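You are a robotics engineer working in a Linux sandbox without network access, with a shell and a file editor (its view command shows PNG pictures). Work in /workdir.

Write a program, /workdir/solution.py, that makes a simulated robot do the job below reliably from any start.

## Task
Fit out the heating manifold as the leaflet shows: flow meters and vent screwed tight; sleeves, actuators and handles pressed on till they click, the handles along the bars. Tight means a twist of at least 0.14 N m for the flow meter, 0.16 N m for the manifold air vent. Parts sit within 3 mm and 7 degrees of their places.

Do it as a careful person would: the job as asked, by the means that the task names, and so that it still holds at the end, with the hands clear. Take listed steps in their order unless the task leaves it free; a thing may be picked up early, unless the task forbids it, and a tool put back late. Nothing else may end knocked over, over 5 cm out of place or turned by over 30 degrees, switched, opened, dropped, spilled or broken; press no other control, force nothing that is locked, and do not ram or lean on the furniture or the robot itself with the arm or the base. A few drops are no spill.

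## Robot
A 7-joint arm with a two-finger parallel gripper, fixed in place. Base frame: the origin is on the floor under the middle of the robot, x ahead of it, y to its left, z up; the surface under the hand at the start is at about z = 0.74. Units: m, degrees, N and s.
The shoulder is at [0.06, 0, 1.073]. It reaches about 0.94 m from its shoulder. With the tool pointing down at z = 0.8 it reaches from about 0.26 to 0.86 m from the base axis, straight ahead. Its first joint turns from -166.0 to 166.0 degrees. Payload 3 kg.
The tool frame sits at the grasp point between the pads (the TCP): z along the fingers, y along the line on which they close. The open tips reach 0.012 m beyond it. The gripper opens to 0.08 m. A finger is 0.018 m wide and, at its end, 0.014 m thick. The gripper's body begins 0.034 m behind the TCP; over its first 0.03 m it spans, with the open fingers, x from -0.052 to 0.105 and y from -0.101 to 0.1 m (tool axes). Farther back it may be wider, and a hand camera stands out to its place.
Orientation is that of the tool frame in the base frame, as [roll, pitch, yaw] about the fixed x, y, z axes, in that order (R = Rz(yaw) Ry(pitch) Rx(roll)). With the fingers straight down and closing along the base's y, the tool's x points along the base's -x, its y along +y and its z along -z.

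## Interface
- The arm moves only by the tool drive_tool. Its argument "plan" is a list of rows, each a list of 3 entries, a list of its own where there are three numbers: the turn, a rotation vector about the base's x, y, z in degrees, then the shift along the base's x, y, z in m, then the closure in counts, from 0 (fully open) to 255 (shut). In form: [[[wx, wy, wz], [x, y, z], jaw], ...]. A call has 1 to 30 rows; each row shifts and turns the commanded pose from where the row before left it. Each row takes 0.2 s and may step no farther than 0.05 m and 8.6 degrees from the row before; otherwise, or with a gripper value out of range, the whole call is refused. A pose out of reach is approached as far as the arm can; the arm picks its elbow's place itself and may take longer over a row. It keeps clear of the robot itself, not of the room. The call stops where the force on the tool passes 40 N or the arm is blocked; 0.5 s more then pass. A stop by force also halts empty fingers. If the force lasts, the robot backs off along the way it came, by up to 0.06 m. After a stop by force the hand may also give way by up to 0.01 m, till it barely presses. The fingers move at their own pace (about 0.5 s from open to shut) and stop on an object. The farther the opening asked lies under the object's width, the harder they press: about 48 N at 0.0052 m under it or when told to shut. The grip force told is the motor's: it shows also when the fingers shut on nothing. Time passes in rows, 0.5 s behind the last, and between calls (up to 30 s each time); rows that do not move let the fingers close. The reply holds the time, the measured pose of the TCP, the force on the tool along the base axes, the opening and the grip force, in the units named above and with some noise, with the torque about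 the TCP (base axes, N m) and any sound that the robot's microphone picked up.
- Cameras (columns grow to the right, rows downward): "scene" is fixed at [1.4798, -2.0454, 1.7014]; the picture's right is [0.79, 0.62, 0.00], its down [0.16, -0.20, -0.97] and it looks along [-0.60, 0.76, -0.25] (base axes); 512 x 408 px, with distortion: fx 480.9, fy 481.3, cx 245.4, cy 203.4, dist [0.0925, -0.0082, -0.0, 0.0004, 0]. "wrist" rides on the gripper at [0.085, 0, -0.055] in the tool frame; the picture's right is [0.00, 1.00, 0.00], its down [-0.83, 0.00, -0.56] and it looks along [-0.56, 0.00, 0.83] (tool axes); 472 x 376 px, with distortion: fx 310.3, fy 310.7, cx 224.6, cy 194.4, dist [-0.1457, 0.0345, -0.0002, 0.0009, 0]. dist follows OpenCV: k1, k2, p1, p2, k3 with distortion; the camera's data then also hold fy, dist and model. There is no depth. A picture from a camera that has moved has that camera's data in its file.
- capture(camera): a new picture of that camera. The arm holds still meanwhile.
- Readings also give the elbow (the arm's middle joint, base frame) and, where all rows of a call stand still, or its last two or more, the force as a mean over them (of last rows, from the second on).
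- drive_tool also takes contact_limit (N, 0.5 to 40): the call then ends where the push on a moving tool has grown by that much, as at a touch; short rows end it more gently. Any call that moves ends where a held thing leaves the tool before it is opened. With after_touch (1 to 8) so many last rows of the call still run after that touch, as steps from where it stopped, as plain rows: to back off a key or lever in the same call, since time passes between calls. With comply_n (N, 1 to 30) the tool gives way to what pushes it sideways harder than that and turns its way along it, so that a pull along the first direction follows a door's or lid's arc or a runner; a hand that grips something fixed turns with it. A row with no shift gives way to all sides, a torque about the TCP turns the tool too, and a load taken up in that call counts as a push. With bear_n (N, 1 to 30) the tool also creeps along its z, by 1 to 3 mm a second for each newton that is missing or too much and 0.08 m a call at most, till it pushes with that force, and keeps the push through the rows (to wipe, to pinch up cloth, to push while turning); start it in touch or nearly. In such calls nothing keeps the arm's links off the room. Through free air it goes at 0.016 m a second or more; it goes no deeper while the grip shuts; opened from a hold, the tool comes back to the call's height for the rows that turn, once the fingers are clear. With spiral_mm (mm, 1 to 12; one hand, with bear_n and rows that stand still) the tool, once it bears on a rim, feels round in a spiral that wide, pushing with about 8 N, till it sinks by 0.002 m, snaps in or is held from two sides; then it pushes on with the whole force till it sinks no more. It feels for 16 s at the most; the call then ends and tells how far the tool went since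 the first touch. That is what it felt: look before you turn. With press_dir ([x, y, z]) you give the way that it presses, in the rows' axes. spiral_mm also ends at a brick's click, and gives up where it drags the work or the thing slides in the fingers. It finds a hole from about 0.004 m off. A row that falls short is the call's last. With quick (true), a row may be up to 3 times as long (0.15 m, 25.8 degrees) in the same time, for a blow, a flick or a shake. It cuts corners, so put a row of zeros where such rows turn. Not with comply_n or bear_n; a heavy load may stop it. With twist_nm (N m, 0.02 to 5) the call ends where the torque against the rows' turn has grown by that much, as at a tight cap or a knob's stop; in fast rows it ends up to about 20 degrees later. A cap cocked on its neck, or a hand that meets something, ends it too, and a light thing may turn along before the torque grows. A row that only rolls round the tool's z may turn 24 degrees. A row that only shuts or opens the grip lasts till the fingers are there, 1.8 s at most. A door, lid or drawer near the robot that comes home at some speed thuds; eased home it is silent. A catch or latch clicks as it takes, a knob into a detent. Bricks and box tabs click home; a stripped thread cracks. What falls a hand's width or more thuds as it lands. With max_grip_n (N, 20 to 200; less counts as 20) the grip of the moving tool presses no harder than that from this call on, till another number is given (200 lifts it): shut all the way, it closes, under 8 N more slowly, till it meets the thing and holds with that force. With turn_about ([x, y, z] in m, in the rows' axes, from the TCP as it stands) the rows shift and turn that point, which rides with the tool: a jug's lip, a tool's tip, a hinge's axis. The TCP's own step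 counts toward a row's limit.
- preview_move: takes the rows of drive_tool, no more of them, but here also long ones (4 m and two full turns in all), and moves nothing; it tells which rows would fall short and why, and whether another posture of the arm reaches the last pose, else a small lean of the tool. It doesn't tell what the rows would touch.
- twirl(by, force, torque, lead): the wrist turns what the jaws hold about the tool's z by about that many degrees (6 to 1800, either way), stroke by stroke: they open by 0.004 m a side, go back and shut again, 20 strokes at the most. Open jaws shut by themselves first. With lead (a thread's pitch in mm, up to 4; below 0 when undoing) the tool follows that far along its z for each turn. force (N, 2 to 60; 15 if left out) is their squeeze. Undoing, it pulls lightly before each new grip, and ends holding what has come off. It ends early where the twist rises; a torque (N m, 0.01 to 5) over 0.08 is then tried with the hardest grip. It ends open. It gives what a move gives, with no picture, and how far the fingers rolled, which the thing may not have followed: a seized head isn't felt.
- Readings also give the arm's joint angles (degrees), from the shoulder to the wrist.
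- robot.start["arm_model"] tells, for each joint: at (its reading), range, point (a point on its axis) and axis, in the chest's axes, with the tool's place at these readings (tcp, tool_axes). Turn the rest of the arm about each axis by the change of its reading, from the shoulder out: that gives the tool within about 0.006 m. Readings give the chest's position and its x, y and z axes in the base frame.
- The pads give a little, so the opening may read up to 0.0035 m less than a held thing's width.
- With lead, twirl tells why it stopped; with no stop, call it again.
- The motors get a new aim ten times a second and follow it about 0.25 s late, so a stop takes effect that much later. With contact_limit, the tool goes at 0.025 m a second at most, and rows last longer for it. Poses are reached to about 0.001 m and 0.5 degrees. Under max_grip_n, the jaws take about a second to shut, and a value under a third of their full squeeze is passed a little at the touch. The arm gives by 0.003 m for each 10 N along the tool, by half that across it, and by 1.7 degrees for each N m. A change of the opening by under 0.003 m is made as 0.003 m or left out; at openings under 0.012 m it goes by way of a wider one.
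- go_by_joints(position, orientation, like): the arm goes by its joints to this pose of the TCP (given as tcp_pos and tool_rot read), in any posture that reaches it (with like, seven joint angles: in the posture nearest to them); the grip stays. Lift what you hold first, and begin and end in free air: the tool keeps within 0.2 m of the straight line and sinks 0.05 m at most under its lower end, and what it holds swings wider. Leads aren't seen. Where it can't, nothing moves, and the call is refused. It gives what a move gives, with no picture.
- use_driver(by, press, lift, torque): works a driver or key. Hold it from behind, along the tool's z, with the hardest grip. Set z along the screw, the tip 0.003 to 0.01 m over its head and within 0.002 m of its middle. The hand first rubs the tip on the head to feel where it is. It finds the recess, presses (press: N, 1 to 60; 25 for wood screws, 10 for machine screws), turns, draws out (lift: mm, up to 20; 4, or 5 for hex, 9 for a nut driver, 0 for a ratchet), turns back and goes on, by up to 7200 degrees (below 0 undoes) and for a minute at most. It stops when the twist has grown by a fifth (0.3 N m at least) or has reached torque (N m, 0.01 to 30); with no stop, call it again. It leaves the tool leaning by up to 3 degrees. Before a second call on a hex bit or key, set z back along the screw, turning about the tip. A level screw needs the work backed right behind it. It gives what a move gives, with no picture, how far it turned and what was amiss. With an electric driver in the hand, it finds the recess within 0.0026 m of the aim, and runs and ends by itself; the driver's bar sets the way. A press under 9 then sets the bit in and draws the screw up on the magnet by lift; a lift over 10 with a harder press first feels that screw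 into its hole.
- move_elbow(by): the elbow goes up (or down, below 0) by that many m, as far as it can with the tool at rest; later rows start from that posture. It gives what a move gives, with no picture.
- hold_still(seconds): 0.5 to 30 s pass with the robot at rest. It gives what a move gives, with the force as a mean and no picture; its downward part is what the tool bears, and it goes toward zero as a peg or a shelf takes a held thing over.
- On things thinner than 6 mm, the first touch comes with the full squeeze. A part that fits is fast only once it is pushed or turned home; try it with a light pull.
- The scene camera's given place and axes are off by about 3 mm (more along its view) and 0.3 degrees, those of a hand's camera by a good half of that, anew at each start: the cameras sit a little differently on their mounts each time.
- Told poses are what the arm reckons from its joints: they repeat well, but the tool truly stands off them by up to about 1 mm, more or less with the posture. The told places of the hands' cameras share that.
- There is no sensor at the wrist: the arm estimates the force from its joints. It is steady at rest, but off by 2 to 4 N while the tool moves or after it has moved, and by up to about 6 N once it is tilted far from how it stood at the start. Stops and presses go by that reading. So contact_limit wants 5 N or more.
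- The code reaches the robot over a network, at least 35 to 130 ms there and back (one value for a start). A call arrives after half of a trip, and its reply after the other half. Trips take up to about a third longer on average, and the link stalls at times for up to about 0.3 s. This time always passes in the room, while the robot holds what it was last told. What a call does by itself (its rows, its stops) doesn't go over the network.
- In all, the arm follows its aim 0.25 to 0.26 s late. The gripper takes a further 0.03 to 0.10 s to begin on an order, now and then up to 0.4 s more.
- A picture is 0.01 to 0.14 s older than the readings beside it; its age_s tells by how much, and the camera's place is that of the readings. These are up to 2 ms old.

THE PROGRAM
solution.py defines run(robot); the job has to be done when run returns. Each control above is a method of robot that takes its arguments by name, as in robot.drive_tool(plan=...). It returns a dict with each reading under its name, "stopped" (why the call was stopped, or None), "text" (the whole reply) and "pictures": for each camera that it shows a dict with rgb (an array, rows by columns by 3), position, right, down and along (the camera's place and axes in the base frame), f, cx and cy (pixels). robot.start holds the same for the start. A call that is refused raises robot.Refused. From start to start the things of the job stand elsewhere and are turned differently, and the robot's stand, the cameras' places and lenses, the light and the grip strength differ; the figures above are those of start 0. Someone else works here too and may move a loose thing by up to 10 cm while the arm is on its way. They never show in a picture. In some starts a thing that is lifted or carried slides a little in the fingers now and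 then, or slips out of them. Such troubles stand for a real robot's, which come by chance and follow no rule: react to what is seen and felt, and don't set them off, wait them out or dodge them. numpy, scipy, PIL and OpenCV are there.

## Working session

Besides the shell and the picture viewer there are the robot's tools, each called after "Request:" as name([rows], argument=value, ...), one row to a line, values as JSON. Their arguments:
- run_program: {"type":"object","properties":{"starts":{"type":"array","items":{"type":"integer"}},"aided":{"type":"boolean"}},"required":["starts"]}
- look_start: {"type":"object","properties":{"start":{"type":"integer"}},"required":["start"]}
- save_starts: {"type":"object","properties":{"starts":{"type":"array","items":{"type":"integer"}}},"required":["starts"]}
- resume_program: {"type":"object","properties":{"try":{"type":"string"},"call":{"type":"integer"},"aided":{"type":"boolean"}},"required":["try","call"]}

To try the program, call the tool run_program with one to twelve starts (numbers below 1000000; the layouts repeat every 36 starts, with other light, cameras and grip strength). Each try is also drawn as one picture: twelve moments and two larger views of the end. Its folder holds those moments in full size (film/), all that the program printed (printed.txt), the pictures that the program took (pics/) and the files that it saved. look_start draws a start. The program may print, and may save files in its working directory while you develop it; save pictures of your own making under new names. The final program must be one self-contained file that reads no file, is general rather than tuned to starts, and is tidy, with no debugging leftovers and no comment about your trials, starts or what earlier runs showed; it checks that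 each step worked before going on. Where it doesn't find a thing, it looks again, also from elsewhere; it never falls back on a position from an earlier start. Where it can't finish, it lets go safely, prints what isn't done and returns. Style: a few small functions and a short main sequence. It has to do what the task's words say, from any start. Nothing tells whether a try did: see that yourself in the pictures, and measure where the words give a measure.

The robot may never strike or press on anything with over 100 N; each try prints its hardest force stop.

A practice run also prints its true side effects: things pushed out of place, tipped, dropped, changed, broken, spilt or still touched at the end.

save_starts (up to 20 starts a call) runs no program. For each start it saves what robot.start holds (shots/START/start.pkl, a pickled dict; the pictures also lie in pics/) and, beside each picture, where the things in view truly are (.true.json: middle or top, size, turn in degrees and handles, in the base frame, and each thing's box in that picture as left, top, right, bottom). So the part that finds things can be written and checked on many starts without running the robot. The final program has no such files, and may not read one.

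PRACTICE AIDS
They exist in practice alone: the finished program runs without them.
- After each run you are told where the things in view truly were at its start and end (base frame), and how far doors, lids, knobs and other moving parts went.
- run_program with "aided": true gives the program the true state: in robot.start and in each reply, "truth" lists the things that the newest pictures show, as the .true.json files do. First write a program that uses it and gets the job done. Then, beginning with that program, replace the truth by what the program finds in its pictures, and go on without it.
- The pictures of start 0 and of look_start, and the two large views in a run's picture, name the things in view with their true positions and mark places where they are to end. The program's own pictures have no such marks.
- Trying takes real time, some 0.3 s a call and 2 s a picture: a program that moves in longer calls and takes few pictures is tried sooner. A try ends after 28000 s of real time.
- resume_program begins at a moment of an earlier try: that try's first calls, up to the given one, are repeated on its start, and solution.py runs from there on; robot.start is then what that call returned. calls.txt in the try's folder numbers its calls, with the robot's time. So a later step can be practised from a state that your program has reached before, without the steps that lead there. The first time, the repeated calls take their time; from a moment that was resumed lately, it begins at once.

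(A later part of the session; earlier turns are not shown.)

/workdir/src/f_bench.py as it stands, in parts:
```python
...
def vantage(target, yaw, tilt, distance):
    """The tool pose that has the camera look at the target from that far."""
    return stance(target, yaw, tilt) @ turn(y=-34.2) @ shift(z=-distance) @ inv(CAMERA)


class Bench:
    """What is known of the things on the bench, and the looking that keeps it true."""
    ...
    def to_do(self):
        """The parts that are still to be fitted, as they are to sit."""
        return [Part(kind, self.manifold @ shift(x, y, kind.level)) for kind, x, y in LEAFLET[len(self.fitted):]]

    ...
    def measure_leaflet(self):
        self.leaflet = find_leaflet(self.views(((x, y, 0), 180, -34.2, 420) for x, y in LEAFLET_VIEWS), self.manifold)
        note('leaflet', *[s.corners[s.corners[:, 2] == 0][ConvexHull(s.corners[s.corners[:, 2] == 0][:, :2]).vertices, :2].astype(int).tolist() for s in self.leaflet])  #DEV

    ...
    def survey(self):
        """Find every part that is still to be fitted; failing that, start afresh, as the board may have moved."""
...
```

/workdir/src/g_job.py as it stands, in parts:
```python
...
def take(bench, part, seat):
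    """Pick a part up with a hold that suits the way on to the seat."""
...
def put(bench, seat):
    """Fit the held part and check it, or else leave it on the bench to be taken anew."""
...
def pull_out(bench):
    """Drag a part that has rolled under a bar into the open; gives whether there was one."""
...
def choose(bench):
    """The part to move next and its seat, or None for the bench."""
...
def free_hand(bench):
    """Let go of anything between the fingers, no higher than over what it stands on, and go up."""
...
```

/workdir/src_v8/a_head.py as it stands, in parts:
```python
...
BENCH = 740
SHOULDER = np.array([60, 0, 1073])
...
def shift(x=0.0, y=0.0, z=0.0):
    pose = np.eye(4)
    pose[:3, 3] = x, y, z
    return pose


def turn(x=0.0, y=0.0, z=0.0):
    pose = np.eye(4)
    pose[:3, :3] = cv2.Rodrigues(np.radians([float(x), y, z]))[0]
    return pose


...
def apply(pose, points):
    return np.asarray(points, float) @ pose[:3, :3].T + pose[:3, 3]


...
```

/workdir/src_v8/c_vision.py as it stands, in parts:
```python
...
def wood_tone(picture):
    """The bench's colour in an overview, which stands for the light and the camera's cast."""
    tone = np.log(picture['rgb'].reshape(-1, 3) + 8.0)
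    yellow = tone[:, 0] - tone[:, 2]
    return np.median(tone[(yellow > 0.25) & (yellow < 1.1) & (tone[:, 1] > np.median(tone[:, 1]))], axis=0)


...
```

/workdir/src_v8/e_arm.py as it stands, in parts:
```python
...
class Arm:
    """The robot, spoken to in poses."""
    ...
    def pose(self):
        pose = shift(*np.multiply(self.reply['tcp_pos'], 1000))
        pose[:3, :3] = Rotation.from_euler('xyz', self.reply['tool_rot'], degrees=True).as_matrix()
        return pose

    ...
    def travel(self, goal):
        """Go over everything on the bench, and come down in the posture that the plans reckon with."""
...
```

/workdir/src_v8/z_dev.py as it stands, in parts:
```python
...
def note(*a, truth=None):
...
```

```bash
cd /workdir; cat src/c_vision.py; cat dev/x_rake.py; cat dev/recmap2.py; ls runs
```

```text
# ---------------------------------------------------------------- seeing

def ramp(value, low, high):
    return np.clip((value - low) / (high - low), 0, 1)


def sample(image, pixels):
    pixels = np.clip(pixels, -9, 9999).astype(np.float32)
    return cv2.remap(image, pixels[..., 0], pixels[..., 1], cv2.INTER_LINEAR)


def wood_tone(picture):
    """The bench's colour in an overview, which stands for the light and the camera's cast."""
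    tone = np.log(picture['rgb'].reshape(-1, 3) + 8.0)
    yellow = tone[:, 0] - tone[:, 2]
    return np.median(tone[(yellow > 0.25) & (yellow < 1.1) & (tone[:, 1] > np.median(tone[:, 1]))], axis=0)


def colours_of(picture, wood):
    """How much each pixel looks like each colour, from 0 to 1."""
    red, green, blue = np.moveaxis(np.log(cv2.GaussianBlur(picture['rgb'], (3, 3), 0.6) + 8.0) - wood, 2, 0)
    warm, yellow, light = red - green, green - blue, np.maximum(np.maximum(red, green), blue)
    brassy, cool = yellow - 1.6 * np.clip(warm, -0.2, 0.15), blue - red
    grey = ramp(cool, 0, 0.2) * ramp(cool, 1.2, 0.85)
    return {'red': ramp(warm - 0.7 * yellow, 0.3, 0.65) * ramp(light, -2.4, -1.9),
            'blue': ramp(cool, 0.85, 1.2) * ramp(light, -2.0, -1.5),
            'brass': ramp(brassy, 0.1, 0.28) * ramp(yellow - warm, -0.15, 0) * ramp(light, -1.9, -1.4),
            'white': grey * ramp(cool, 0.2, 0.4) * ramp(light, -1.2, -0.7),
            'black': np.maximum(ramp(light, -0.7, -1.2), grey * ramp(red, -0.4, -0.7))}


class View:
    """A wrist picture with its camera; things are the (solids, pose) known to be there."""

    def __init__(self, picture, mount, wood, things):
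        self.lens, self.things = picture, things
        self.told = np.eye(4)
        self.told[:3] = np.transpose([picture['right'], picture['down'], picture['along'], picture['position'] * 1000])
        self.pose = self.told @ nudge(mount)
        self.tone = np.log(picture['rgb'] + np.float32(14))
        self.slopes = [cv2.Sobel(cv2.GaussianBlur(self.tone, (0, 0), 0.8), -1, k, 1 - k) / 4 for k in (1, 0)]
        self.colours = {name: np.float32(image) for name, image in colours_of(picture, wood).items()}

    @property
    def eye(self):
        return place_of(self.pose)

    def project(self, points, camera=None):
        local = apply(inv(self.pose if camera is None else camera), points)
        flat = np.clip(local[..., :2] / np.maximum(local[..., 2:], 1), -2, 2)
        x, y, square = flat[..., 0], flat[..., 1], (flat ** 2).sum(axis=-1)
        lens = self.lens
        k1, k2, p1, p2, k3 = lens['dist']
        bend = 1 + square * (k1 + square * (k2 + square * k3))
        return np.stack([lens['cx'] + lens['f'] * (x * bend + 2 * p1 * x * y + p2 * (square + 2 * x * x)),
                         lens['cy'] + lens['fy'] * (y * bend + 2 * p2 * x * y + p1 * (square + 2 * y * y))], axis=-1)

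    def unexplained(self):
        """The colours, with those of the known things blanked out."""
        free = np.ones(self.tone.shape[:2], np.float32)
        for solids, pose in self.things:
            for solid in solids * (solids is not BOARD):
                cv2.fillConvexPoly(free, cv2.convexHull(np.int32(self.project(apply(pose, solid.corners)))), 0)
        return {name: image * cv2.erode(free, np.ones((5, 5))) for name, image in self.colours.items()}

    def cast(self, points, z):
        """Where the lines of sight through the points meet the level z."""
        return self.eye[:2] + (points[:, :2] - self.eye[:2]) * (z - self.eye[2]) / (points[:, 2:] - self.eye[2])

    def edges(self, solids, pose):
        """The points of a thing's outline that should be in sight, and the way across it in the picture."""
        points, tangents = outline(solids, apply(inv(pose), self.eye))
        pixels = self.project(apply(pose, points))
        along = unit(self.project(apply(pose, points + 0.2 * tangents)) - pixels)
        shown = np.flatnonzero((pixels > 6).all(axis=1) & (pixels < np.array(self.tone.shape[1::-1]) - 7).all(axis=1))
        for others, at in self.things:
            if others is solids and apart(at, pose) < 15:
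                continue
            for solid in others:
                shown = shown[~solid.hides(apply(inv(at) @ pose, points[shown]), apply(inv(at), self.eye), 0.7)]
        if len(shown) < 12:
            raise Mishap('out of sight')
        return points[shown], along[shown, ::-1] * [1, -1]


def pattern(view, things, centre, level, cell):
    """Weights for each colour, on a plan at that level round the centre, that match the look of the things."""
    pieces = []
    for solid, pose in sorted([(solid, pose) for solids, pose in things for solid in solids if solid.colour != 'clear'],
                              key=lambda piece: -norm(apply(piece[1], piece[0].corners.mean(axis=0)) - view.eye)):
        pieces.append((solid.colour.replace('white', 'plain'), apply(pose, solid.corners)))
        lit = solid.edges[(solid.edges[:, 2:] @ pose[2, :3]).max(axis=1) > 0.55, 0]
        if solid.colour == 'white':     # white sides take on the bench's colour
            pieces.append(('white', apply(pose, lit)))
    hulls = [(view.cast(corners, level) - centre) / cell for _, corners in pieces]
    half = int(max(np.abs(hull).max() for hull in hulls)) + 6
    labels = np.zeros((2 * half + 1,) * 2, np.uint8)
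    for k, hull in enumerate(hulls):
        cv2.fillConvexPoly(labels, cv2.convexHull(np.int32((hull + half) * 16)), k + 1, shift=4)
    colours = np.array([''] + [colour for colour, _ in pieces])[labels]
    masks = {name: colours == name for name in view.colours if (colours == name).any()}
    halo = (cv2.dilate(labels, np.ones((9, 9))) > 0) & (labels == 0)
    total = sum(np.sqrt(mask.sum()) for mask in masks.values())
    return {name: (mask / mask.sum() - halo / halo.sum()) * np.sqrt(mask.sum()) / total for name, mask in masks.items()}


def scan(view, colours, things, attitudes, centre, span, cell, count=1):
    """The best (score, pose) matches by colour within span of the centre, over the given attitudes."""
    level = np.percentile([z for solids, pose in things for z in corners_of(solids, attitudes[0] @ pose)[:, 2]], 80)
    patterns = [pattern(view, [(solids, shift(*centre[:2]) @ attitude @ pose) for solids, pose in things],
                        centre[:2], level, cell) for attitude in attitudes]
    half = int(span / cell) + max(len(weights) for each in patterns for weights in each.values()) // 2
    x, y = np.meshgrid(*[middle + np.arange(-half, half + 1) * cell for middle in centre[:2]])
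    pixels = view.project(np.dstack([x, y, np.full_like(x, level)]))
    plans = {name: sample(image, pixels) for name, image in colours.items()}
    scores = [sum(cv2.filter2D(plans[name], -1, np.float32(weights)) for name, weights in each.items())
              for each in patterns]
    scores = np.where(np.hypot(x - centre[0], y - centre[1]) > span, -1, scores)
    found = []
    for _ in range(count):
        k, row, column = np.unravel_index(scores.argmax(), scores.shape)
        found.append((scores[k, row, column], shift(x[row, column], y[row, column]) @ attitudes[k]))
        scores[:, np.hypot(x - x[row, column], y - y[row, column]) < 22] = -1
    return found


def contrast(view, solids, poses):
    """For each of these like poses, how much of the thing's outline the picture bears out, from 0 to 1."""
    points, across = view.edges(solids, poses[0])
    every = len(points) // 400 + 1
    pixels = view.project(points[::every] @ np.swapaxes(poses[:, :3, :3], 1, 2) + poses[:, None, :3, 3])
    (u, v), (du, dv) = across[::every].T[..., None], [sample(slope, pixels) for slope in view.slopes]
    strength = np.maximum(norm(du * u + dv * v, axis=2) - 2 * norm(du * v - dv * u, axis=2), 0)
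    return (strength / (strength + 0.12)).mean(axis=1)


def trace(view, solids, pose, reach):
    """The outline's points, the picture's edges found within reach pixels of them, the ways across and the weights."""
    points, across = view.edges(solids, pose)
    pixels, offsets = view.project(apply(pose, points)), np.arange(-reach - 1, reach + 1.01, 0.25)
    lines = pixels[:, None] + offsets[:, None] * across[:, None]
    profiles = sum(sample(view.tone, lines + side * across[:, None, ::-1] * [1, -1]) for side in (-1.5, -0.5, 0.5, 1.5))
    slope, middles = norm(profiles[:, 6:] - profiles[:, :-6], axis=2) / 4, offsets[4:-4]
    peaks = slope[:, 1:-1] * (slope[:, 1:-1] >= np.maximum(slope[:, :-2], slope[:, 2:]))
    best = (peaks * np.exp(-(middles / reach) ** 2)).argmax(axis=1)
    strength = peaks[np.arange(len(points)), best]
    return points, pixels + middles[best, None] * across, across, strength / (strength + 0.15)


def misfit(view, traced, pose, camera=None):
    """The outline's distances from the edges found, in pixels, with far ones made to count for little."""
    points, found, across, weight = traced
    errors = ((view.project(apply(pose, points), camera) - found) * across).sum(axis=1)
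    return weight * np.sign(errors) * np.sqrt(0.5 * np.log1p(errors ** 2 / 0.5))


def budge(pose, six, frame):
    """The pose after a shift along and a turn about the frame's axes."""
    return frame @ nudge(six) @ inv(frame) @ pose


def refine(view, solids, pose, frame, stiffness):
    """Fit a pose to the edges; stiffness holds back each of the six ways to budge it."""
    six = np.zeros(6)
    for reach in (3, 2, 1.5):
        traced = trace(view, solids, budge(pose, six, frame), reach)
        six = least_squares(lambda six: np.r_[misfit(view, traced, budge(pose, six, frame)), six * stiffness],
                            six, method='lm', max_nfev=60).x
    return budge(pose, six, frame)


FLAT = (0.05, 0.05, 50, 50, 50, 0.05)


def locate(view, solids, pose, span, turns=(0,), frame=None, stiffness=FLAT):
    """(contrast, pose) of a thing that may have slid by span and turned in the frame's plane, by default the level."""
    frame = shift(*place_of(pose)) if frame is None else frame
    steps = np.linspace(0, span, int(span * 200 / norm(view.eye - place_of(pose))) + 2)
    offsets = np.array([shift(x, y) for x, y in product(np.r_[steps, -steps[1:]], repeat=2)])
    fits = []
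    try:
        for angle in turns:
            poses = frame @ offsets @ turn(z=angle) @ inv(frame) @ pose
            scores = contrast(view, solids, poses) - 0.002 * norm(offsets[:, :2, 3], axis=1)
            fits.append((scores.max(), poses[scores.argmax()]))
        fit = refine(view, solids, max(fits, key=lambda fit: fit[0])[1], frame, stiffness)
        return contrast(view, solids, fit[None])[0], fit
    except Mishap:
        return 0, pose


def attitudes_of(kind, lean, level):
    """The poses, over the origin, of a part that rests with this lean on a surface at that level."""
    in_hole = level > BENCH and not lean
    rest = shift(z=level) @ (np.eye(4) if in_hole else kind.grounding(turn(x=lean)) @ turn(x=lean))
    return [turn(z=yaw) @ rest for yaw in range(0, 360 if lean % 180 else kind.period or 1, 15)]


def match(view, kind, attitudes, place, span, swing=180):
    """(score, part): how well the colours and edges near the place bear out a part in about such an attitude."""
    thing = [(kind.head if lean_of(attitudes[0]) < 20 else kind.solids, np.eye(4))]
    part = Part(kind, scan(view, view.colours, thing, attitudes, place, span, 1.5)[0][1])
    swing = swing if 20 < lean_of(part.pose) < 160 else kind.period / 2
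    turns = np.arange(-swing, swing + 1, 7.5)
    edges, part.pose = locate(view, kind.solids, part.pose, 4, turns, shift(*part.middle))
    colour = scan(view, view.colours, thing, [shift(*-part.middle[:2]) @ part.pose], part.middle, 1.5, 1.5)[0][0]
    part.scores = colour, edges  #DEV
    return min(colour + 2 * edges, 4.5 * colour), part


def calibrate(views, pose):
    """Fit the manifold's pose and the camera's true seat on the hand to close views from several sides."""
    fits = [locate(view, FITTINGS, pose, 8, (-1, 0, 1), stiffness=(0.05, 0.05, 0.5, 9, 9, 0.05)) for view in views]
    note('calibration', [round(float(fit[0]), 2) for fit in fits])  #DEV
    traces = [(view, trace(view, FITTINGS, fit, 1.5)) for view, (score, fit) in zip(views, fits) if score > 0.35]
    if len(traces) < 3:
        raise Mishap('the ports do not show clearly')
    stiffness = np.array([1, 1, 1, 10, 10, 10, 0.05, 0.05, 50, 500, 500, 0.05])

    def errors(guess):
        return np.concatenate([stiffness * guess] + [
            misfit(view, traced, pose @ nudge(guess[6:]), view.told @ nudge(guess[:6])) for view, traced in traces])

    pose = max(fits, key=lambda fit: fit[0])[1]
    pose = shift(*pose[:2, 3], BENCH) @ turn(z=yaw_of(pose))
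    guess = least_squares(errors, np.zeros(12), method='lm').x
    return pose @ nudge(guess[6:]), guess[:6]


def find_leaflet(views, manifold):
    """The leaning leaflet behind the board, as a wedge in the manifold's frame."""
    x, y = np.meshgrid(np.arange(-640, 60, 4.0), np.arange(40, 400, 4.0))
    points, paper = np.dstack([x, y, 0 * x]), np.zeros(x.shape, np.uint8)
    for view in views:
        paper |= sample(view.unexplained()['white'], view.project(apply(manifold, points))) > 0.4
    paper = cv2.morphologyEx(paper, cv2.MORPH_CLOSE, np.ones((5, 5)))
    foot = points[cv2.morphologyEx(paper, cv2.MORPH_OPEN, np.ones((15, 15))) > 0]
    return [Solid('plain', np.r_[foot - (0, 10, 0), foot + (0, 160, 270)])] if len(foot) else []

def _run(robot):
    arm=Arm(robot); b=Bench(arm); b.manifold=shift(541.3,357.2,740)@turn(z=-45.1)
    b.wood=wood_tone(arm.robot.capture(camera='wrist')['pictures']['wrist'])
    p=Part(ACTUATOR,shift(949,250.4,740)); b.loose=[p]
    stroke=rake(b.terrain(p),p); back = turn(z=15.7)[:3, 0] * -12
    stroke=[shift(*back)@s for s in stroke]; note('rake',*stroke, apply(stroke[0],(-9,-47,12)))
    arm.spread(80)
    arm.travel(shift(z=10) @ stroke[0])
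    g=arm.feel(shift(z=-6) @ stroke[0]); note('gap',g)
    arm.follow([arm.pose] * 6, bear_n=14, press_dir=[0, 0, -1]); b.look()
    for k in range(5):
        arm.follow(between(arm.pose, shift(*back*0.6)@arm.pose, 1.5), bear_n=14, press_dir=[0, 0, -1]); b.look()
    arm.withdraw(45); b.look()
from tplan import *
s=int(sys.argv[1]); kind=eval(sys.argv[2]); nfit=int(sys.argv[3])
j=world(s); j.leaflet=[Solid('plain',[(x,y,z) for x in (-500,-90) for y,z in ((175,0),(400,0),(335,270))])]
for k in range(nfit):
    g=j.to_do()[0]; j.loose.remove([p for p in j.loose if p.kind is g.kind][0]); j.fitted.append(g)
j.loose=[p for p in j.loose if not p.kind.clicks]
t=j.terrain()
xs=(-180,-120,-28,28,115)
print('     ',*['%4d'%x for x in xs]); t0=time.time(); c=0
for y in (85,70,55,-30,-45,-55,-65,-75,-85):
    row=[]
    for x in xs:
        n=0
        for yaw in (10,100,190,55,145):
            a=turn(z=yaw)@turn(x=90); p=Part(kind,j.manifold@shift(x,y,0)@kind.grounding(a)@a)
            n+=tug(t,p) is not None; c+=1
        row.append(n)
    print('%5d'%y,*['%4d'%n for n in row],flush=True)
print((time.time()-t0)/c)
002_start1
003_start15
004_start15
005_start15
006_start15
007_start0
007_start1
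007_start11
007_start13
007_start16
007_start3
007_start5
007_start6
007_start7
007_start8
008_start15
009_start0
010_start0
011_start10
011_start11
011_start12
011_start2
011_start3
011_start4
011_start5
011_start7
012_start36
012_start41
012_start46
012_start47
014_start0
014_start1
014_start16
014_start4
015_start1
015_start11
015_start16
015_start6
016_start16
016_start4
016_start8
016_start9
017_start10
017_start13
017_start14
017_start15
017_start17
017_start18
017_start19
017_start5
018_start14
019_start14
020_start14
021_start14
021_start37
021_start38
021_start39
021_start42
021_start43
021_start72
021_start83
022_start42
023_start42
024_start20
024_start21
024_start22
024_start23
025_start24
025_start25
025_start26
025_start27
025_start28
025_start29
025_start30
025_start31
026_start26
027_start29
028_start20
029_start11
029_start16
029_start21
029_start22
029_start27
029_start28
029_start4
029_start9
030_start20
030_start26
030_start27
030_start29
031_start16
031_start21
031_start28
031_start4
```

```bash
cd /workdir; kill -- -$(cat /tmp/bash_jobs.1000/952f477fdd91/pid); pkill -f recmap2; cat dev/lg.sh; ls runs/030_start27 runs/031_start21; grep -n "MISHAP" runs/030_start27/log.txt runs/031_start21/log.txt | head; grep -E "^(14[4-9]|15[0-6]) " runs/030_start27/log.txt | cut -c1-200; echo; grep -E "^(16[6-9]|17[0-9]) " runs/031_start21/log.txt | cut -c1-200
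```

```text
#!/bin/bash
# usage: lg.sh RUNGLOB [pattern]
f=$(ls -d /workdir/runs/$1 /workdir/runs/$1* 2>/dev/null | head -1)/log.txt; [ -d /workdir/runs/$1 ] && f=/workdir/runs/$1/log.txt
grep -v '^T ' $f | sed -e 's/ | joint angles.*\]//' -e 's/wrist_force/F/; s/grasp_force/G/; s/opening/o/; s/drive_tool/dr/' | cut -c1-${W:-200}
runs/030_start27:
calls.txt
film.png
log.txt
printed.txt
solution.py

runs/031_start21:
calls.txt
film.png
log.txt
printed.txt
solution.py
runs/030_start27/log.txt:153:# MISHAP stopped in row 15: the held thing left the tool; the commanded pose is now the measured one
runs/030_start27/log.txt:274:# MISHAP stopped in row 10: the held thing left the tool; the commanded pose is now the measured one
runs/031_start21/log.txt:248:# MISHAP stopped in row 30: the held thing left the tool; the commanded pose is now the measured one
runs/031_start21/log.txt:335:# MISHAP stopped in row 4: the held thing left the tool; the commanded pose is now the measured one
144 drive_tool {'plan': 1, 'max_grip_n': 45} t=395.0 p=[439.2, 131.0, 757.5] r=[179.9, -44.8, 178.0] wrist_force: [0.1, 2.9, 0.2] | mean force: [0.14, 2.9, 0.04] | opening: 0.0222 | grasp_force: 45.9 
145 drive_tool {'plan': 2} t=396.1 p=[439.0, 130.8, 763.6] r=[179.9, -44.8, 178.0] wrist_force: [0.3, 2.6, -1.4] | opening: 0.0222 | grasp_force: 45.5 | joint angles: [14.6, 34.0, -0.4, 121.9, 12.5, 6
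146 drive_tool {'plan': 22} t=399.5 p=[426.8, 251.6, 827.6] r=[-179.8, -10.3, -140.5] wrist_force: [-1.4, -0.4, 1.2] | opening: 0.0 | grasp_force: 31.0 | joint angles: [27.0, 14.2, 7.3, 140.7, -5.1, 3
147 drive_tool {'plan': 1} t=400.3 p=[427.4, 251.4, 828.2] r=[-179.8, -10.3, -140.6] wrist_force: [-1.6, 0.7, 1.1] | mean force: [-1.63, 0.66, 0.95] | opening: 0.0109 | grasp_force: 0.0 | joint angles
148 drive_tool {'plan': 8} t=402.5 p=[426.3, 251.4, 969.2] r=[-179.8, -10.3, -140.6] wrist_force: [1.4, 2.4, -0.3] | opening: 0.0109 | grasp_force: 0.1 | joint angles: [26.1, -4.1, 8.7, 137.8, -0.5, 5
149 drive_tool {'plan': 14} t=406.5 p=[537.3, 436.2, 970.1] r=[179.9, -10.1, -44.8] wrist_force: [-0.4, 0.3, -0.7] | opening: 0.08 | grasp_force: 0.1 | joint angles: [28.9, 23.9, 17.8, 102.4, -20.7, 5
150 go_by_joints {'position': [0.5361951921469722, 0.43542069033186004, 0.97], 'orientation': [180.0, -10.000000000000002, -45.09283134738749], 'like': [44.73817378213294, 22.566471404148892, 0.0, 103
151 drive_tool {'plan': 2} t=408.8 p=[536.3, 435.1, 920.4] r=[179.9, -10.1, -45.0] wrist_force: [1.0, 1.3, 1.0] | opening: 0.08 | grasp_force: 0.1 | joint angles: [42.6, 26.6, 2.1, 104.8, -14.6, 49.5,
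152 capture
153 drive_tool {'plan': 11} t=412.3 p=[231.4, 624.7, 1067.2] r=[-179.8, -34.1, -45.5] wrist_force: [2.6, 0.9, 1.8] | opening: 0.08 | grasp_force: 0.2 | joint angles: [76.3, 32.8, 9.7, 73.0, -30.6, 97.
154 drive_tool {'plan': 1} t=413.2 p=[230.8, 625.8, 1066.3] r=[-179.9, -34.0, -44.8] wrist_force: [1.4, 1.5, 1.7] | opening: 0.08 | grasp_force: 0.1 | joint angles: [76.3, 32.7, 9.8, 73.3, -30.8, 97.4
155 capture
156 drive_tool {'plan': 14} t=427.0 p=[654.4, 242.7, 1066.1] r=[-180.0, -34.1, -45.0] wrist_force: [0.3, 2.6, 1.7] | opening: 0.08 | grasp_force: 0.1 | joint angles: [41.1, 12.9, -12.6, 107.6, -37.1, 

166 drive_tool {'plan': 3} t=457.9 p=[334.3, 451.1, 852.2] r=[-179.8, -0.1, 15.1] wrist_force: [1.9, 1.0, 0.0] | opening: 0.0449 | grasp_force: 0.0 | joint angles: [58.8, 17.7, -0.1, 132.1, 0.2, 30.0,
167 drive_tool {'plan': 2} t=459.0 p=[334.6, 451.3, 833.4] r=[-179.8, -0.1, 15.1] wrist_force: [1.8, 0.8, -1.3] | opening: 0.0258 | grasp_force: 0.2 | joint angles: [58.6, 20.3, 0.1, 131.8, 0.1, 27.7,
168 drive_tool {'plan': 12, 'contact_limit': 7} t=462.0 p=[335.2, 451.6, 787.9] r=[179.6, 0.2, 15.1] wrist_force: [0.9, 1.0, -0.5] | opening: 0.0258 | grasp_force: 0.1 | joint angles: [58.1, 27.0, 0.4
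169 drive_tool {'plan': 1, 'max_grip_n': 45} t=463.0 p=[335.1, 451.6, 788.0] r=[179.6, 0.2, 15.1] wrist_force: [0.9, 1.1, -0.4] | mean force: [0.88, 1.02, -0.39] | opening: 0.0138 | grasp_force: 35.9 
170 drive_tool {'plan': 3} t=464.2 p=[328.3, 445.9, 805.9] r=[179.6, 0.1, 15.1] wrist_force: [2.6, -0.3, -0.7] | opening: 0.0138 | grasp_force: 35.9 | joint angles: [58.1, 23.5, 0.8, 132.4, -1.3, 24.4
171 drive_tool {'plan': 30} t=466.6 p=[310.8, 447.7, 876.5] r=[-179.9, -0.2, 13.4] wrist_force: [1.6, -0.9, -2.9] | opening: 0.0 | grasp_force: 27.8 | joint angles: [57.8, 12.6, 2.9, 135.1, -1.4, 32.2
172 drive_tool {'plan': 1} t=467.6 p=[310.9, 447.7, 876.5] r=[-179.9, -0.2, 13.5] wrist_force: [1.2, -0.8, -2.8] | mean force: [1.26, -0.73, -2.79] | opening: 0.011 | grasp_force: 0.1 | joint angles: 
173 drive_tool {'plan': 5} t=469.2 p=[310.2, 447.3, 970.1] r=[180.0, -0.1, 13.5] wrist_force: [2.0, 0.5, 0.2] | opening: 0.011 | grasp_force: 0.0 | joint angles: [56.6, 1.7, 4.3, 132.6, -0.3, 45.6, -1
174 drive_tool {'plan': 9} t=472.2 p=[501.0, 323.9, 970.3] r=[180.0, -10.1, -44.9] wrist_force: [2.4, -0.3, -1.1] | opening: 0.08 | grasp_force: 0.0 | joint angles: [45.1, 6.8, -6.7, 126.4, -12.9, 46.
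175 drive_tool {'plan': 1} t=473.0 p=[501.2, 322.5, 936.8] r=[180.0, -10.1, -44.8] wrist_force: [2.7, 0.9, -0.3] | opening: 0.08 | grasp_force: 0.0 | joint angles: [44.7, 10.0, -6.5, 127.8, -13.5, 41.
176 capture
177 drive_tool {'plan': 11} t=476.4 p=[228.7, 624.9, 1066.8] r=[-179.7, -34.0, -45.2] wrist_force: [3.3, 0.9, -0.1] | opening: 0.08 | grasp_force: 0.1 | joint angles: [78.1, 32.3, 7.4, 73.6, -29.6, 97
178 drive_tool {'plan': 1} t=477.2 p=[229.6, 624.8, 1067.3] r=[179.7, -34.4, -44.8] wrist_force: [3.8, -0.1, -0.4] | opening: 0.08 | grasp_force: 0.1 | joint angles: [78.1, 32.9, 7.4, 72.8, -29.7, 97.
179 capture
```

```bash
cd /workdir; cat dev/tplan.py dev/lib.py dev/build.py dev/ed.py; grep -E "^# (measured|leaflet|board)" runs/030_start27/log.txt runs/031_start21/log.txt | cut -c1-400
```

```text
from lay import *
KINDS={'valve insert':INSERT,'flow meter':METER,'manifold air vent':VENT,'locking sleeve':SLEEVE,'valve actuator':ACTUATOR,'red thermometer':DIALS['red'],'blue thermometer':DIALS['blue'],'red butterfly handle':HANDLES['red'],'blue butterfly handle':HANDLES['blue']}
def world(s):
    j=Bench(None); j.manifold=MAN[s]; T=truth(s)
    for t in T:
        if t['name'] in KINDS:
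            k=KINDS[t['name']]; p=Part(k,shift(t['centre'][0]*1000,t['centre'][1]*1000,740 if k.clicks else 758)@turn(z=t['yaw']))
            if all(apart(p.pose,q.pose)>9 for q in j.loose): j.loose.append(p)
    v=[p for p in j.loose if p.kind is VENT]
    if v:
        j.board=v[0].pose@shift(-68,-68)
        for n,(k,h) in enumerate(HOLES):
            if not any(apart(p.pose,j.board@h)<9 for p in j.loose): j.loose.append(Part(k,j.board@h@turn(z=17*n*(k is INSERT))))
    return j
def step(j,routes=False):
    goal=j.to_do()[0]; part,seat=choose(j)
    c,tool,o=plan(j.terrain(part),part,seat); held=Part(part.kind,inv(tool)@part.pose); sk=askew(held)
    if not sk: held.pose=squared(held.pose,part.kind)
    j.loose.remove(part); t=j.terrain()
    up=shift(z=j.level_at(part.middle)+6-apply(part.pose,part.kind.corners)[:,2].min())@tool; wo=apart(t.way_out(up,Part(part.kind,inv(tool)@part.pose),round(part.kind.width if o<part.kind.width+20 else o-12)),up)
    w=part.kind.width if o<part.kind.width+20 else o-12
    c2=t.cheapest(places(t,held,w,seat,tilt_of(tool)))[0]; t2=destination(t,held,w,seat,tool)
    if t2 is None: raise Mishap('no place')
    p=t2@held.pose; on=seat is not None and apart(p,seat)<1
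    out='%s%s%s%s'%('~' if sk else '' if on else '*',part.kind.name.split()[-1][:3],'(%.0f>%.0f l%.0f)'%(tilt_of(tool),tilt_of(t2),lean_of(p)) if abs(tilt_of(tool))+abs(tilt_of(t2))>1 else '',':%.0f'%(c-c2) if c-c2>35 else '')+('/%.0f'%c2 if on and c2>20 else '')
    out+='[out%.0f]'%wo if wo>1 else ''
    if routes: print(out,[int(r[2,3]-740) for r in t.route(shift(z=20)@tool,shift(z=part.kind.entry+45 if on else 40)@t2,held,w)])
    if on: j.fitted.append(goal)
    else:
        k=part.kind; lean=min(k.leans,key=lambda l:abs(l-lean_of(p))); m=Part(k,p).middle
        a=turn(z=heading(p[:,0])) @ turn(x=lean) if lean%180==0 else turn(z=heading(p[:,2])+90)@turn(x=lean)
        j.loose.append(Part(k,shift(m[0],m[1],740)@k.grounding(a)@a))
    return out
def simulate(j,upto=17,routes=False):
    out=[]; n=0
    while len(j.fitted)<upto and n<45:
        n+=1; goal=j.to_do()[0]
        try: out.append(step(j,routes))
        except Mishap as e:
            out.append('!!'+goal.kind.name[-6:] if 'seen' not in str(e) else '-'); ps=[p for p in j.loose if p.kind is goal.kind]
            if ps: j.loose.remove(ps[0])
            j.fitted.append(goal)
    return ' '.join(out)
if __name__=='__main__':
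  for s in map(int,sys.argv[1:]):
    j=world(s); t0=time.time(); print(s,simulate(j,17,len(sys.argv)==2),'%.0fs'%(time.time()-t0),flush=True)
import sys,glob,json,time
sys.path.insert(0,'/workdir/dev')
from cam import load,sheet
import cam
for f in sorted(glob.glob('/workdir/src/[a-y]_*.py')): exec(compile(open(f).read(),f,'exec'))
LOG=[]
def note(*a,**k): LOG.append(a)
np.set_printoptions(precision=2,suppress=True,linewidth=200)
inverse=inv
CAMT=np.eye(4); CAMT[:3]=np.transpose([[0,1,0],[-0.8271,0,-0.5621],[-0.5621,0,0.8271],[85,0,-55]])
def toolof(p):
    t=np.eye(4); t[:3]=np.transpose([p['right'],p['down'],p['along'],p['position']*1000]); return t@inv(CAMT)
def mkview(p,opening,mount,wood,things=[]): return View(p,np.array(mount,float),wood,[(fingers(round(opening)),toolof(p))]+list(things))
def draw(view,items,s=2):
    im=cv2.resize(view.lens['rgb'][:,:,::-1],None,fx=s,fy=s,interpolation=cv2.INTER_CUBIC)
    for solids,pose in items:
        try: pts,_=view.edges(solids,pose)
        except Mishap: continue
        for u,v in (view.project(apply(pose,pts))+0.5)*s-0.5: cv2.circle(im,(int(round(u)),int(round(v))),0 if s<2 else 1,(0,255,0),-1)
    return im
def tile(ims,out='/tmp/a.png',cols=2):
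    ims=list(ims)
    while len(ims)%cols: ims.append(ims[0]*0)
    cv2.imwrite(out,np.vstack([np.hstack(ims[i:i+cols]) for i in range(0,len(ims),cols)]))
def cmap(v):
    c=v.colours; im=c['red'][...,None]*[0,0,255]+c['blue'][...,None]*[255,60,0]+c['brass'][...,None]*[0,200,200]+c['white'][...,None]*[200,200,200]+c['black'][...,None]*[0,90,0]
    return np.uint8(np.clip(im,0,255))
def zoom(v,items,at,half=55,s=4):
    c=np.round(v.project([at])[0]).astype(int); c=np.clip(c,0,[471,375])
    im=draw(v,items,s); b=half*s; im=cv2.copyMakeBorder(im,b,b,b,b,cv2.BORDER_CONSTANT)
    return im[c[1]*s:c[1]*s+2*b,c[0]*s:c[0]*s+2*b].copy()
import glob,sys
final=len(sys.argv)>1 and sys.argv[1]=='final'
s=''.join(open(f).read() for f in sorted(glob.glob('/workdir/src/[a-y]_*.py')))
if final: s=''.join(l for l in s.splitlines(True) if '#DEV' not in l)
else:
    s+=open('/workdir/src/z_dev.py').read()
    for f in sys.argv[1:]: s+=open(f).read()
compile(s,'solution.py','exec'); open('/workdir/solution.py','w').write(s); print(len(s.splitlines()),'lines')
def sub(p,*pairs):
    p='/workdir/src/'+p; s=open(p).read()
    for a,b in zip(pairs[::2],pairs[1::2]):
        assert s.count(a)==1,(p,a,s.count(a)); s=s.replace(a,b)
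    open(p,'w').write(s)
def cut(p,a,b,new):
    p='/workdir/src/'+p; s=open(p).read(); i=s.index(a); j=s.index(b,i) if b else len(s); open(p,'w').write(s[:i]+new+s[j:])
runs/030_start27/log.txt:# measured <541.4 356.6 740.0 y-45.1 l0.0> [-0.59, 0.56, 2.14, -0.03, 0.08, 0.17]
runs/030_start27/log.txt:# leaflet [[-164, 386], [-508, 386], [-592, 302], [-640, 250], [-640, 150], [-544, 66], [-484, 66], [-420, 90], [-176, 182], [-136, 198], [-128, 206], [-116, 242], [-116, 302]]
runs/030_start27/log.txt:# board 0.63 <197.3 547.9 758.0 y-60.0 l0.0>
runs/030_start27/log.txt:# board 0.53 <198.9 549.5 758.0 y-60.0 l0.0>
runs/031_start21/log.txt:# measured <540.7 356.8 740.0 y-44.9 l0.0> [0.81, 2.96, -0.64, -0.06, 0.11, -0.12]
runs/031_start21/log.txt:# leaflet [[-452, 386], [-452, 350], [-412, 146], [-408, 142], [-340, 142], [-164, 186], [4, 230], [12, 234], [16, 242], [28, 286], [44, 350], [44, 386]]
runs/031_start21/log.txt:# board 0.57 <270.6 475.4 758.0 y-21.0 l0.0>
```

```bash
cd /workdir; grep -n "# plan\|MISHAP" runs/031_start21/log.txt | head -30 | cut -c1-150; cat > dev/x_res.py <<'EOF'

def _run(robot):
    arm=Arm(robot); b=Bench(arm)
    if arm.pose[0,3]>400: b.manifold=shift(541.4,356.6,740)@turn(z=-45.1); b.mount=np.array([-0.59, 0.56, 2.14, -0.03, 0.08, 0.17]); n=2
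    else: b.manifold=shift(540.7,356.8,740)@turn(z=-44.9); b.mount=np.array([0.81, 2.96, -0.64, -0.06, 0.11, -0.12]); n=_N21
    arm.travel(vantage(turn(z=25)[:3, 0] * 610 + (SHOULDER[0], 0, BENCH), 25, -15, 560))
    b.wood=wood_tone(arm.robot.capture(camera='wrist')['pictures']['wrist'])
    for _ in range(n): b.fitted.append(b.to_do()[0])
    b.measure_leaflet(); b.survey()
    note('loose',[(p.kind.name,apply(inv(b.manifold),p.middle).round().tolist()) for p in b.loose])
    for k in range(3):
        try:
            if not pull_out(b):
                part,seat=choose(b); take(b,part,seat); put(b,seat)
        except Mishap as e:
            note('MISHAP',e); free_hand(b); b.survey()
        if len(b.fitted)>n: break
    free_hand(b); print(len(b.fitted),n)
_N21=4
EOF
grep -c "twirl " runs/031_start21/calls.txt; W=120 dev/lg.sh 031_start21 | awk '/^171 /{exit} /# plan|twirl|on seat/' | cut -c1-110
```

```text
85:# plan actuator 403.22 <819.0 355.3 775.1 y-154.9 l160> -20.00 59
93:# plan actuator 403.13 <819.0 355.1 775.1 y-154.9 l160> -20.00 59
110:# plan valve insert 5.22 <249.4 409.8 773.0 y63.3 l180> 0.00 38
118:# plan valve insert 5.50 <248.4 410.8 773.0 y57.9 l180> 0.00 38
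144:# plan valve insert 6.63 <184.9 432.7 773.0 y39.1 l180> 0.00 38
152:# plan valve insert 6.57 <184.3 433.7 773.0 y40.4 l180> 0.00 38
176:# plan valve insert 19.87 <313.3 386.8 773.0 y65.1 l180> 0.00 38
183:# plan valve insert 13.70 <312.4 387.8 773.0 y65.1 l180> 0.00 38
203:# plan flow meter 4.03 <207.7 496.8 787.0 y115.1 l180> 0.00 32
211:# plan flow meter 5.01 <207.1 498.0 787.0 y115.1 l180> 0.00 32
234:# plan flow meter 4.74 <272.0 473.3 787.0 y115.1 l180> 0.00 32
241:# plan flow meter 3.03 <271.1 474.7 787.0 y115.1 l180> 0.00 32
248:# MISHAP stopped in row 30: the held thing left the tool; the commanded pose is now the measured one
320:# plan flow meter 43.98 <333.0 449.8 787.0 y-164.9 l180> 0.00 26
327:# plan flow meter 21.51 <335.0 451.3 788.0 y-164.9 l180> 0.00 26
335:# MISHAP stopped in row 4: the held thing left the tool; the commanded pose is now the measured one
543:# plan flow meter 807.52 <398.4 213.0 754.2 y45.5 l180> 0.00 32
550:# plan flow meter 807.50 <397.8 212.9 754.2 y45.9 l180> 0.00 32
564:# plan flow meter 492.89 <423.9 211.7 757.9 y-44.6 l130> -50.00 32
571:# plan flow meter 492.46 <421.9 209.9 757.9 y-41.5 l130> -50.00 32
590:# plan flow meter 2.98 <410.2 225.5 781.0 y75.1 l180> 0.00 32
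598:# plan flow meter 5.19 <411.2 223.7 781.0 y75.1 l180> 0.00 32
622:# plan air vent 303.88 <359.0 516.3 788.0 y125.1 l180> 0.00 52
629:# plan air vent 303.38 <358.4 515.3 788.0 y115.1 l180> 0.00 52
648:# plan air vent 303.02 <356.9 278.7 782.2 y85.1 l180> 0.00 52
655:# plan air vent 303.02 <356.1 278.1 782.2 y85.1 l180> 0.00 52
673:# plan air vent 303.02 <357.2 278.8 782.2 y85.1 l180> 0.00 52
681:# plan air vent 303.02 <356.7 278.6 782.2 y85.1 l180> 0.00 52
695:# plan air vent 303.02 <356.9 279.1 782.2 y85.1 l180> 0.00 52
703:# plan air vent 303.02 <356.9 278.6 782.2 y85.1 l180> 0.00 52
0
# on seat valve insert 0.98 1.01 0.99
# plan actuator 403.22 <819.0 355.3 775.1 y-154.9 l160> -20.00 59
# plan actuator 403.13 <819.0 355.1 775.1 y-154.9 l160> -20.00 59
# plan valve insert 5.22 <249.4 409.8 773.0 y63.3 l180> 0.00 38
# plan valve insert 5.50 <248.4 410.8 773.0 y57.9 l180> 0.00 38
# on seat valve insert 1.59 1.50 1.47
# plan valve insert 6.63 <184.9 432.7 773.0 y39.1 l180> 0.00 38
# plan valve insert 6.57 <184.3 433.7 773.0 y40.4 l180> 0.00 38
# on seat valve insert 1.64 1.61 1.50
# plan valve insert 19.87 <313.3 386.8 773.0 y65.1 l180> 0.00 38
# plan valve insert 13.70 <312.4 387.8 773.0 y65.1 l180> 0.00 38
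# on seat valve insert 1.71 1.70 1.63
# plan flow meter 4.03 <207.7 496.8 787.0 y115.1 l180> 0.00 32
# plan flow meter 5.01 <207.1 498.0 787.0 y115.1 l180> 0.00 32
132 twirl {'by': 900, 'force': 20, 'torque': 0.203, 'lead': 1.5} t=329.6 p=[542.7, 281.5, 862.5] r=[-179.4, 0.
# twirl None <542.7 281.5 862.5 y-45.0 l179>
133 twirl {'by': 900, 'force': 20, 'torque': 0.203, 'lead': 1.5} t=354.6 p=[543.6, 280.7, 861.8] r=[-179.5, 0.
# twirl the twist at the wrist rose to the torque asked for <543.6 280.7 861.8 y-55.1 l179>
# plan flow meter 4.74 <272.0 473.3 787.0 y115.1 l180> 0.00 32
# plan flow meter 3.03 <271.1 474.7 787.0 y115.1 l180> 0.00 32
# on seat flow meter 0.17 0.18 0.13
# plan flow meter 43.98 <333.0 449.8 787.0 y-164.9 l180> 0.00 26
# plan flow meter 21.51 <335.0 451.3 788.0 y-164.9 l180> 0.00 26
```

```bash
cd /workdir; python3 dev/build.py dev/x_res.py
```

```text
1520 lines
```

Request:
resume_program(try="030_start27", call=148, aided=true)

```text
start 27: the program ran to its end; ended at 716 s after 123 calls; force stops 0; side effects: none; picture: runs/032_start27/film.png
truly, at the start (base frame, m): red thermometer middle [0.222, 0.642, 0.757], turned -60.0 degrees; blue thermometer middle [0.256, 0.583, 0.757], turned -60.0 degrees; valve actuator middle [0.76, 0.317, 0.767], turned -63.0 degrees; flow meter middle [0.163, 0.609, 0.777], turned -60.0 degrees; locking sleeve middle [0.701, 0.374, 0.755], turned -40.0 degrees; valve actuator middle [0.843, 0.308, 0.767], turned -39.0 degrees; flow meter middle [0.197, 0.55, 0.777], turned -60.0 degrees; locking sleeve middle [0.676, 0.205, 0.755], turned -14.0 degrees; valve actuator middle [0.869, 0.196, 0.767], turned -34.0 degrees; flow meter middle [0.231, 0.491, 0.777], turned -60.0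 degrees; locking sleeve middle [0.743, 0.18, 0.755], turned -22.0 degrees; manifold air vent middle [0.29, 0.524, 0.778], turned -60.0 degrees; red butterfly handle middle [0.565, 0.163, 0.751], turned 2.0 degrees; blue butterfly handle middle [0.596, 0.081, 0.751], turned -76.0 degrees
truly, at the end (base frame, m): valve insert middle [0.617, 0.356, 0.835], turned -105.0 degrees; valve insert middle [0.512, 0.185, 0.75], turned -54.0 degrees; valve insert middle [0.577, 0.393, 0.835], turned 75.0 degrees; red thermometer middle [0.222, 0.642, 0.757], turned -60.0 degrees; blue thermometer middle [0.256, 0.583, 0.757], turned -60.0 degrees; valve actuator middle [0.76, 0.317, 0.767], turned -63.0 degrees; locking sleeve middle [0.701, 0.374, 0.755], turned -40.0 degrees; valve actuator middle [0.357, 0.279, 0.767], turned -99.0 degrees; flow meter middle [0.197, 0.55, 0.777], turned -60.0 degrees; locking sleeve middle [0.676, 0.205, 0.755], turned -14.0 degrees; valve actuator middle [0.869, 0.196, 0.767], turned -34.0 degrees; flow meter middle [0.231, 0.491, 0.777], turned -60.0 degrees; locking sleeve middle [0.743, 0.18, 0.755], turned -22.0 degrees; manifold air vent middle [0.29, 0.524, 0.778], turned -60.0 degrees; red butterfly handle middle [0.47, 0.075, 0.751], turned 45.0 degrees; blue butterfly handle middle [0.596, 0.081, 0.751], turned -76.0 degrees
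Pulling the valve insert out from under the manifold.
2 2
real 812 s
```

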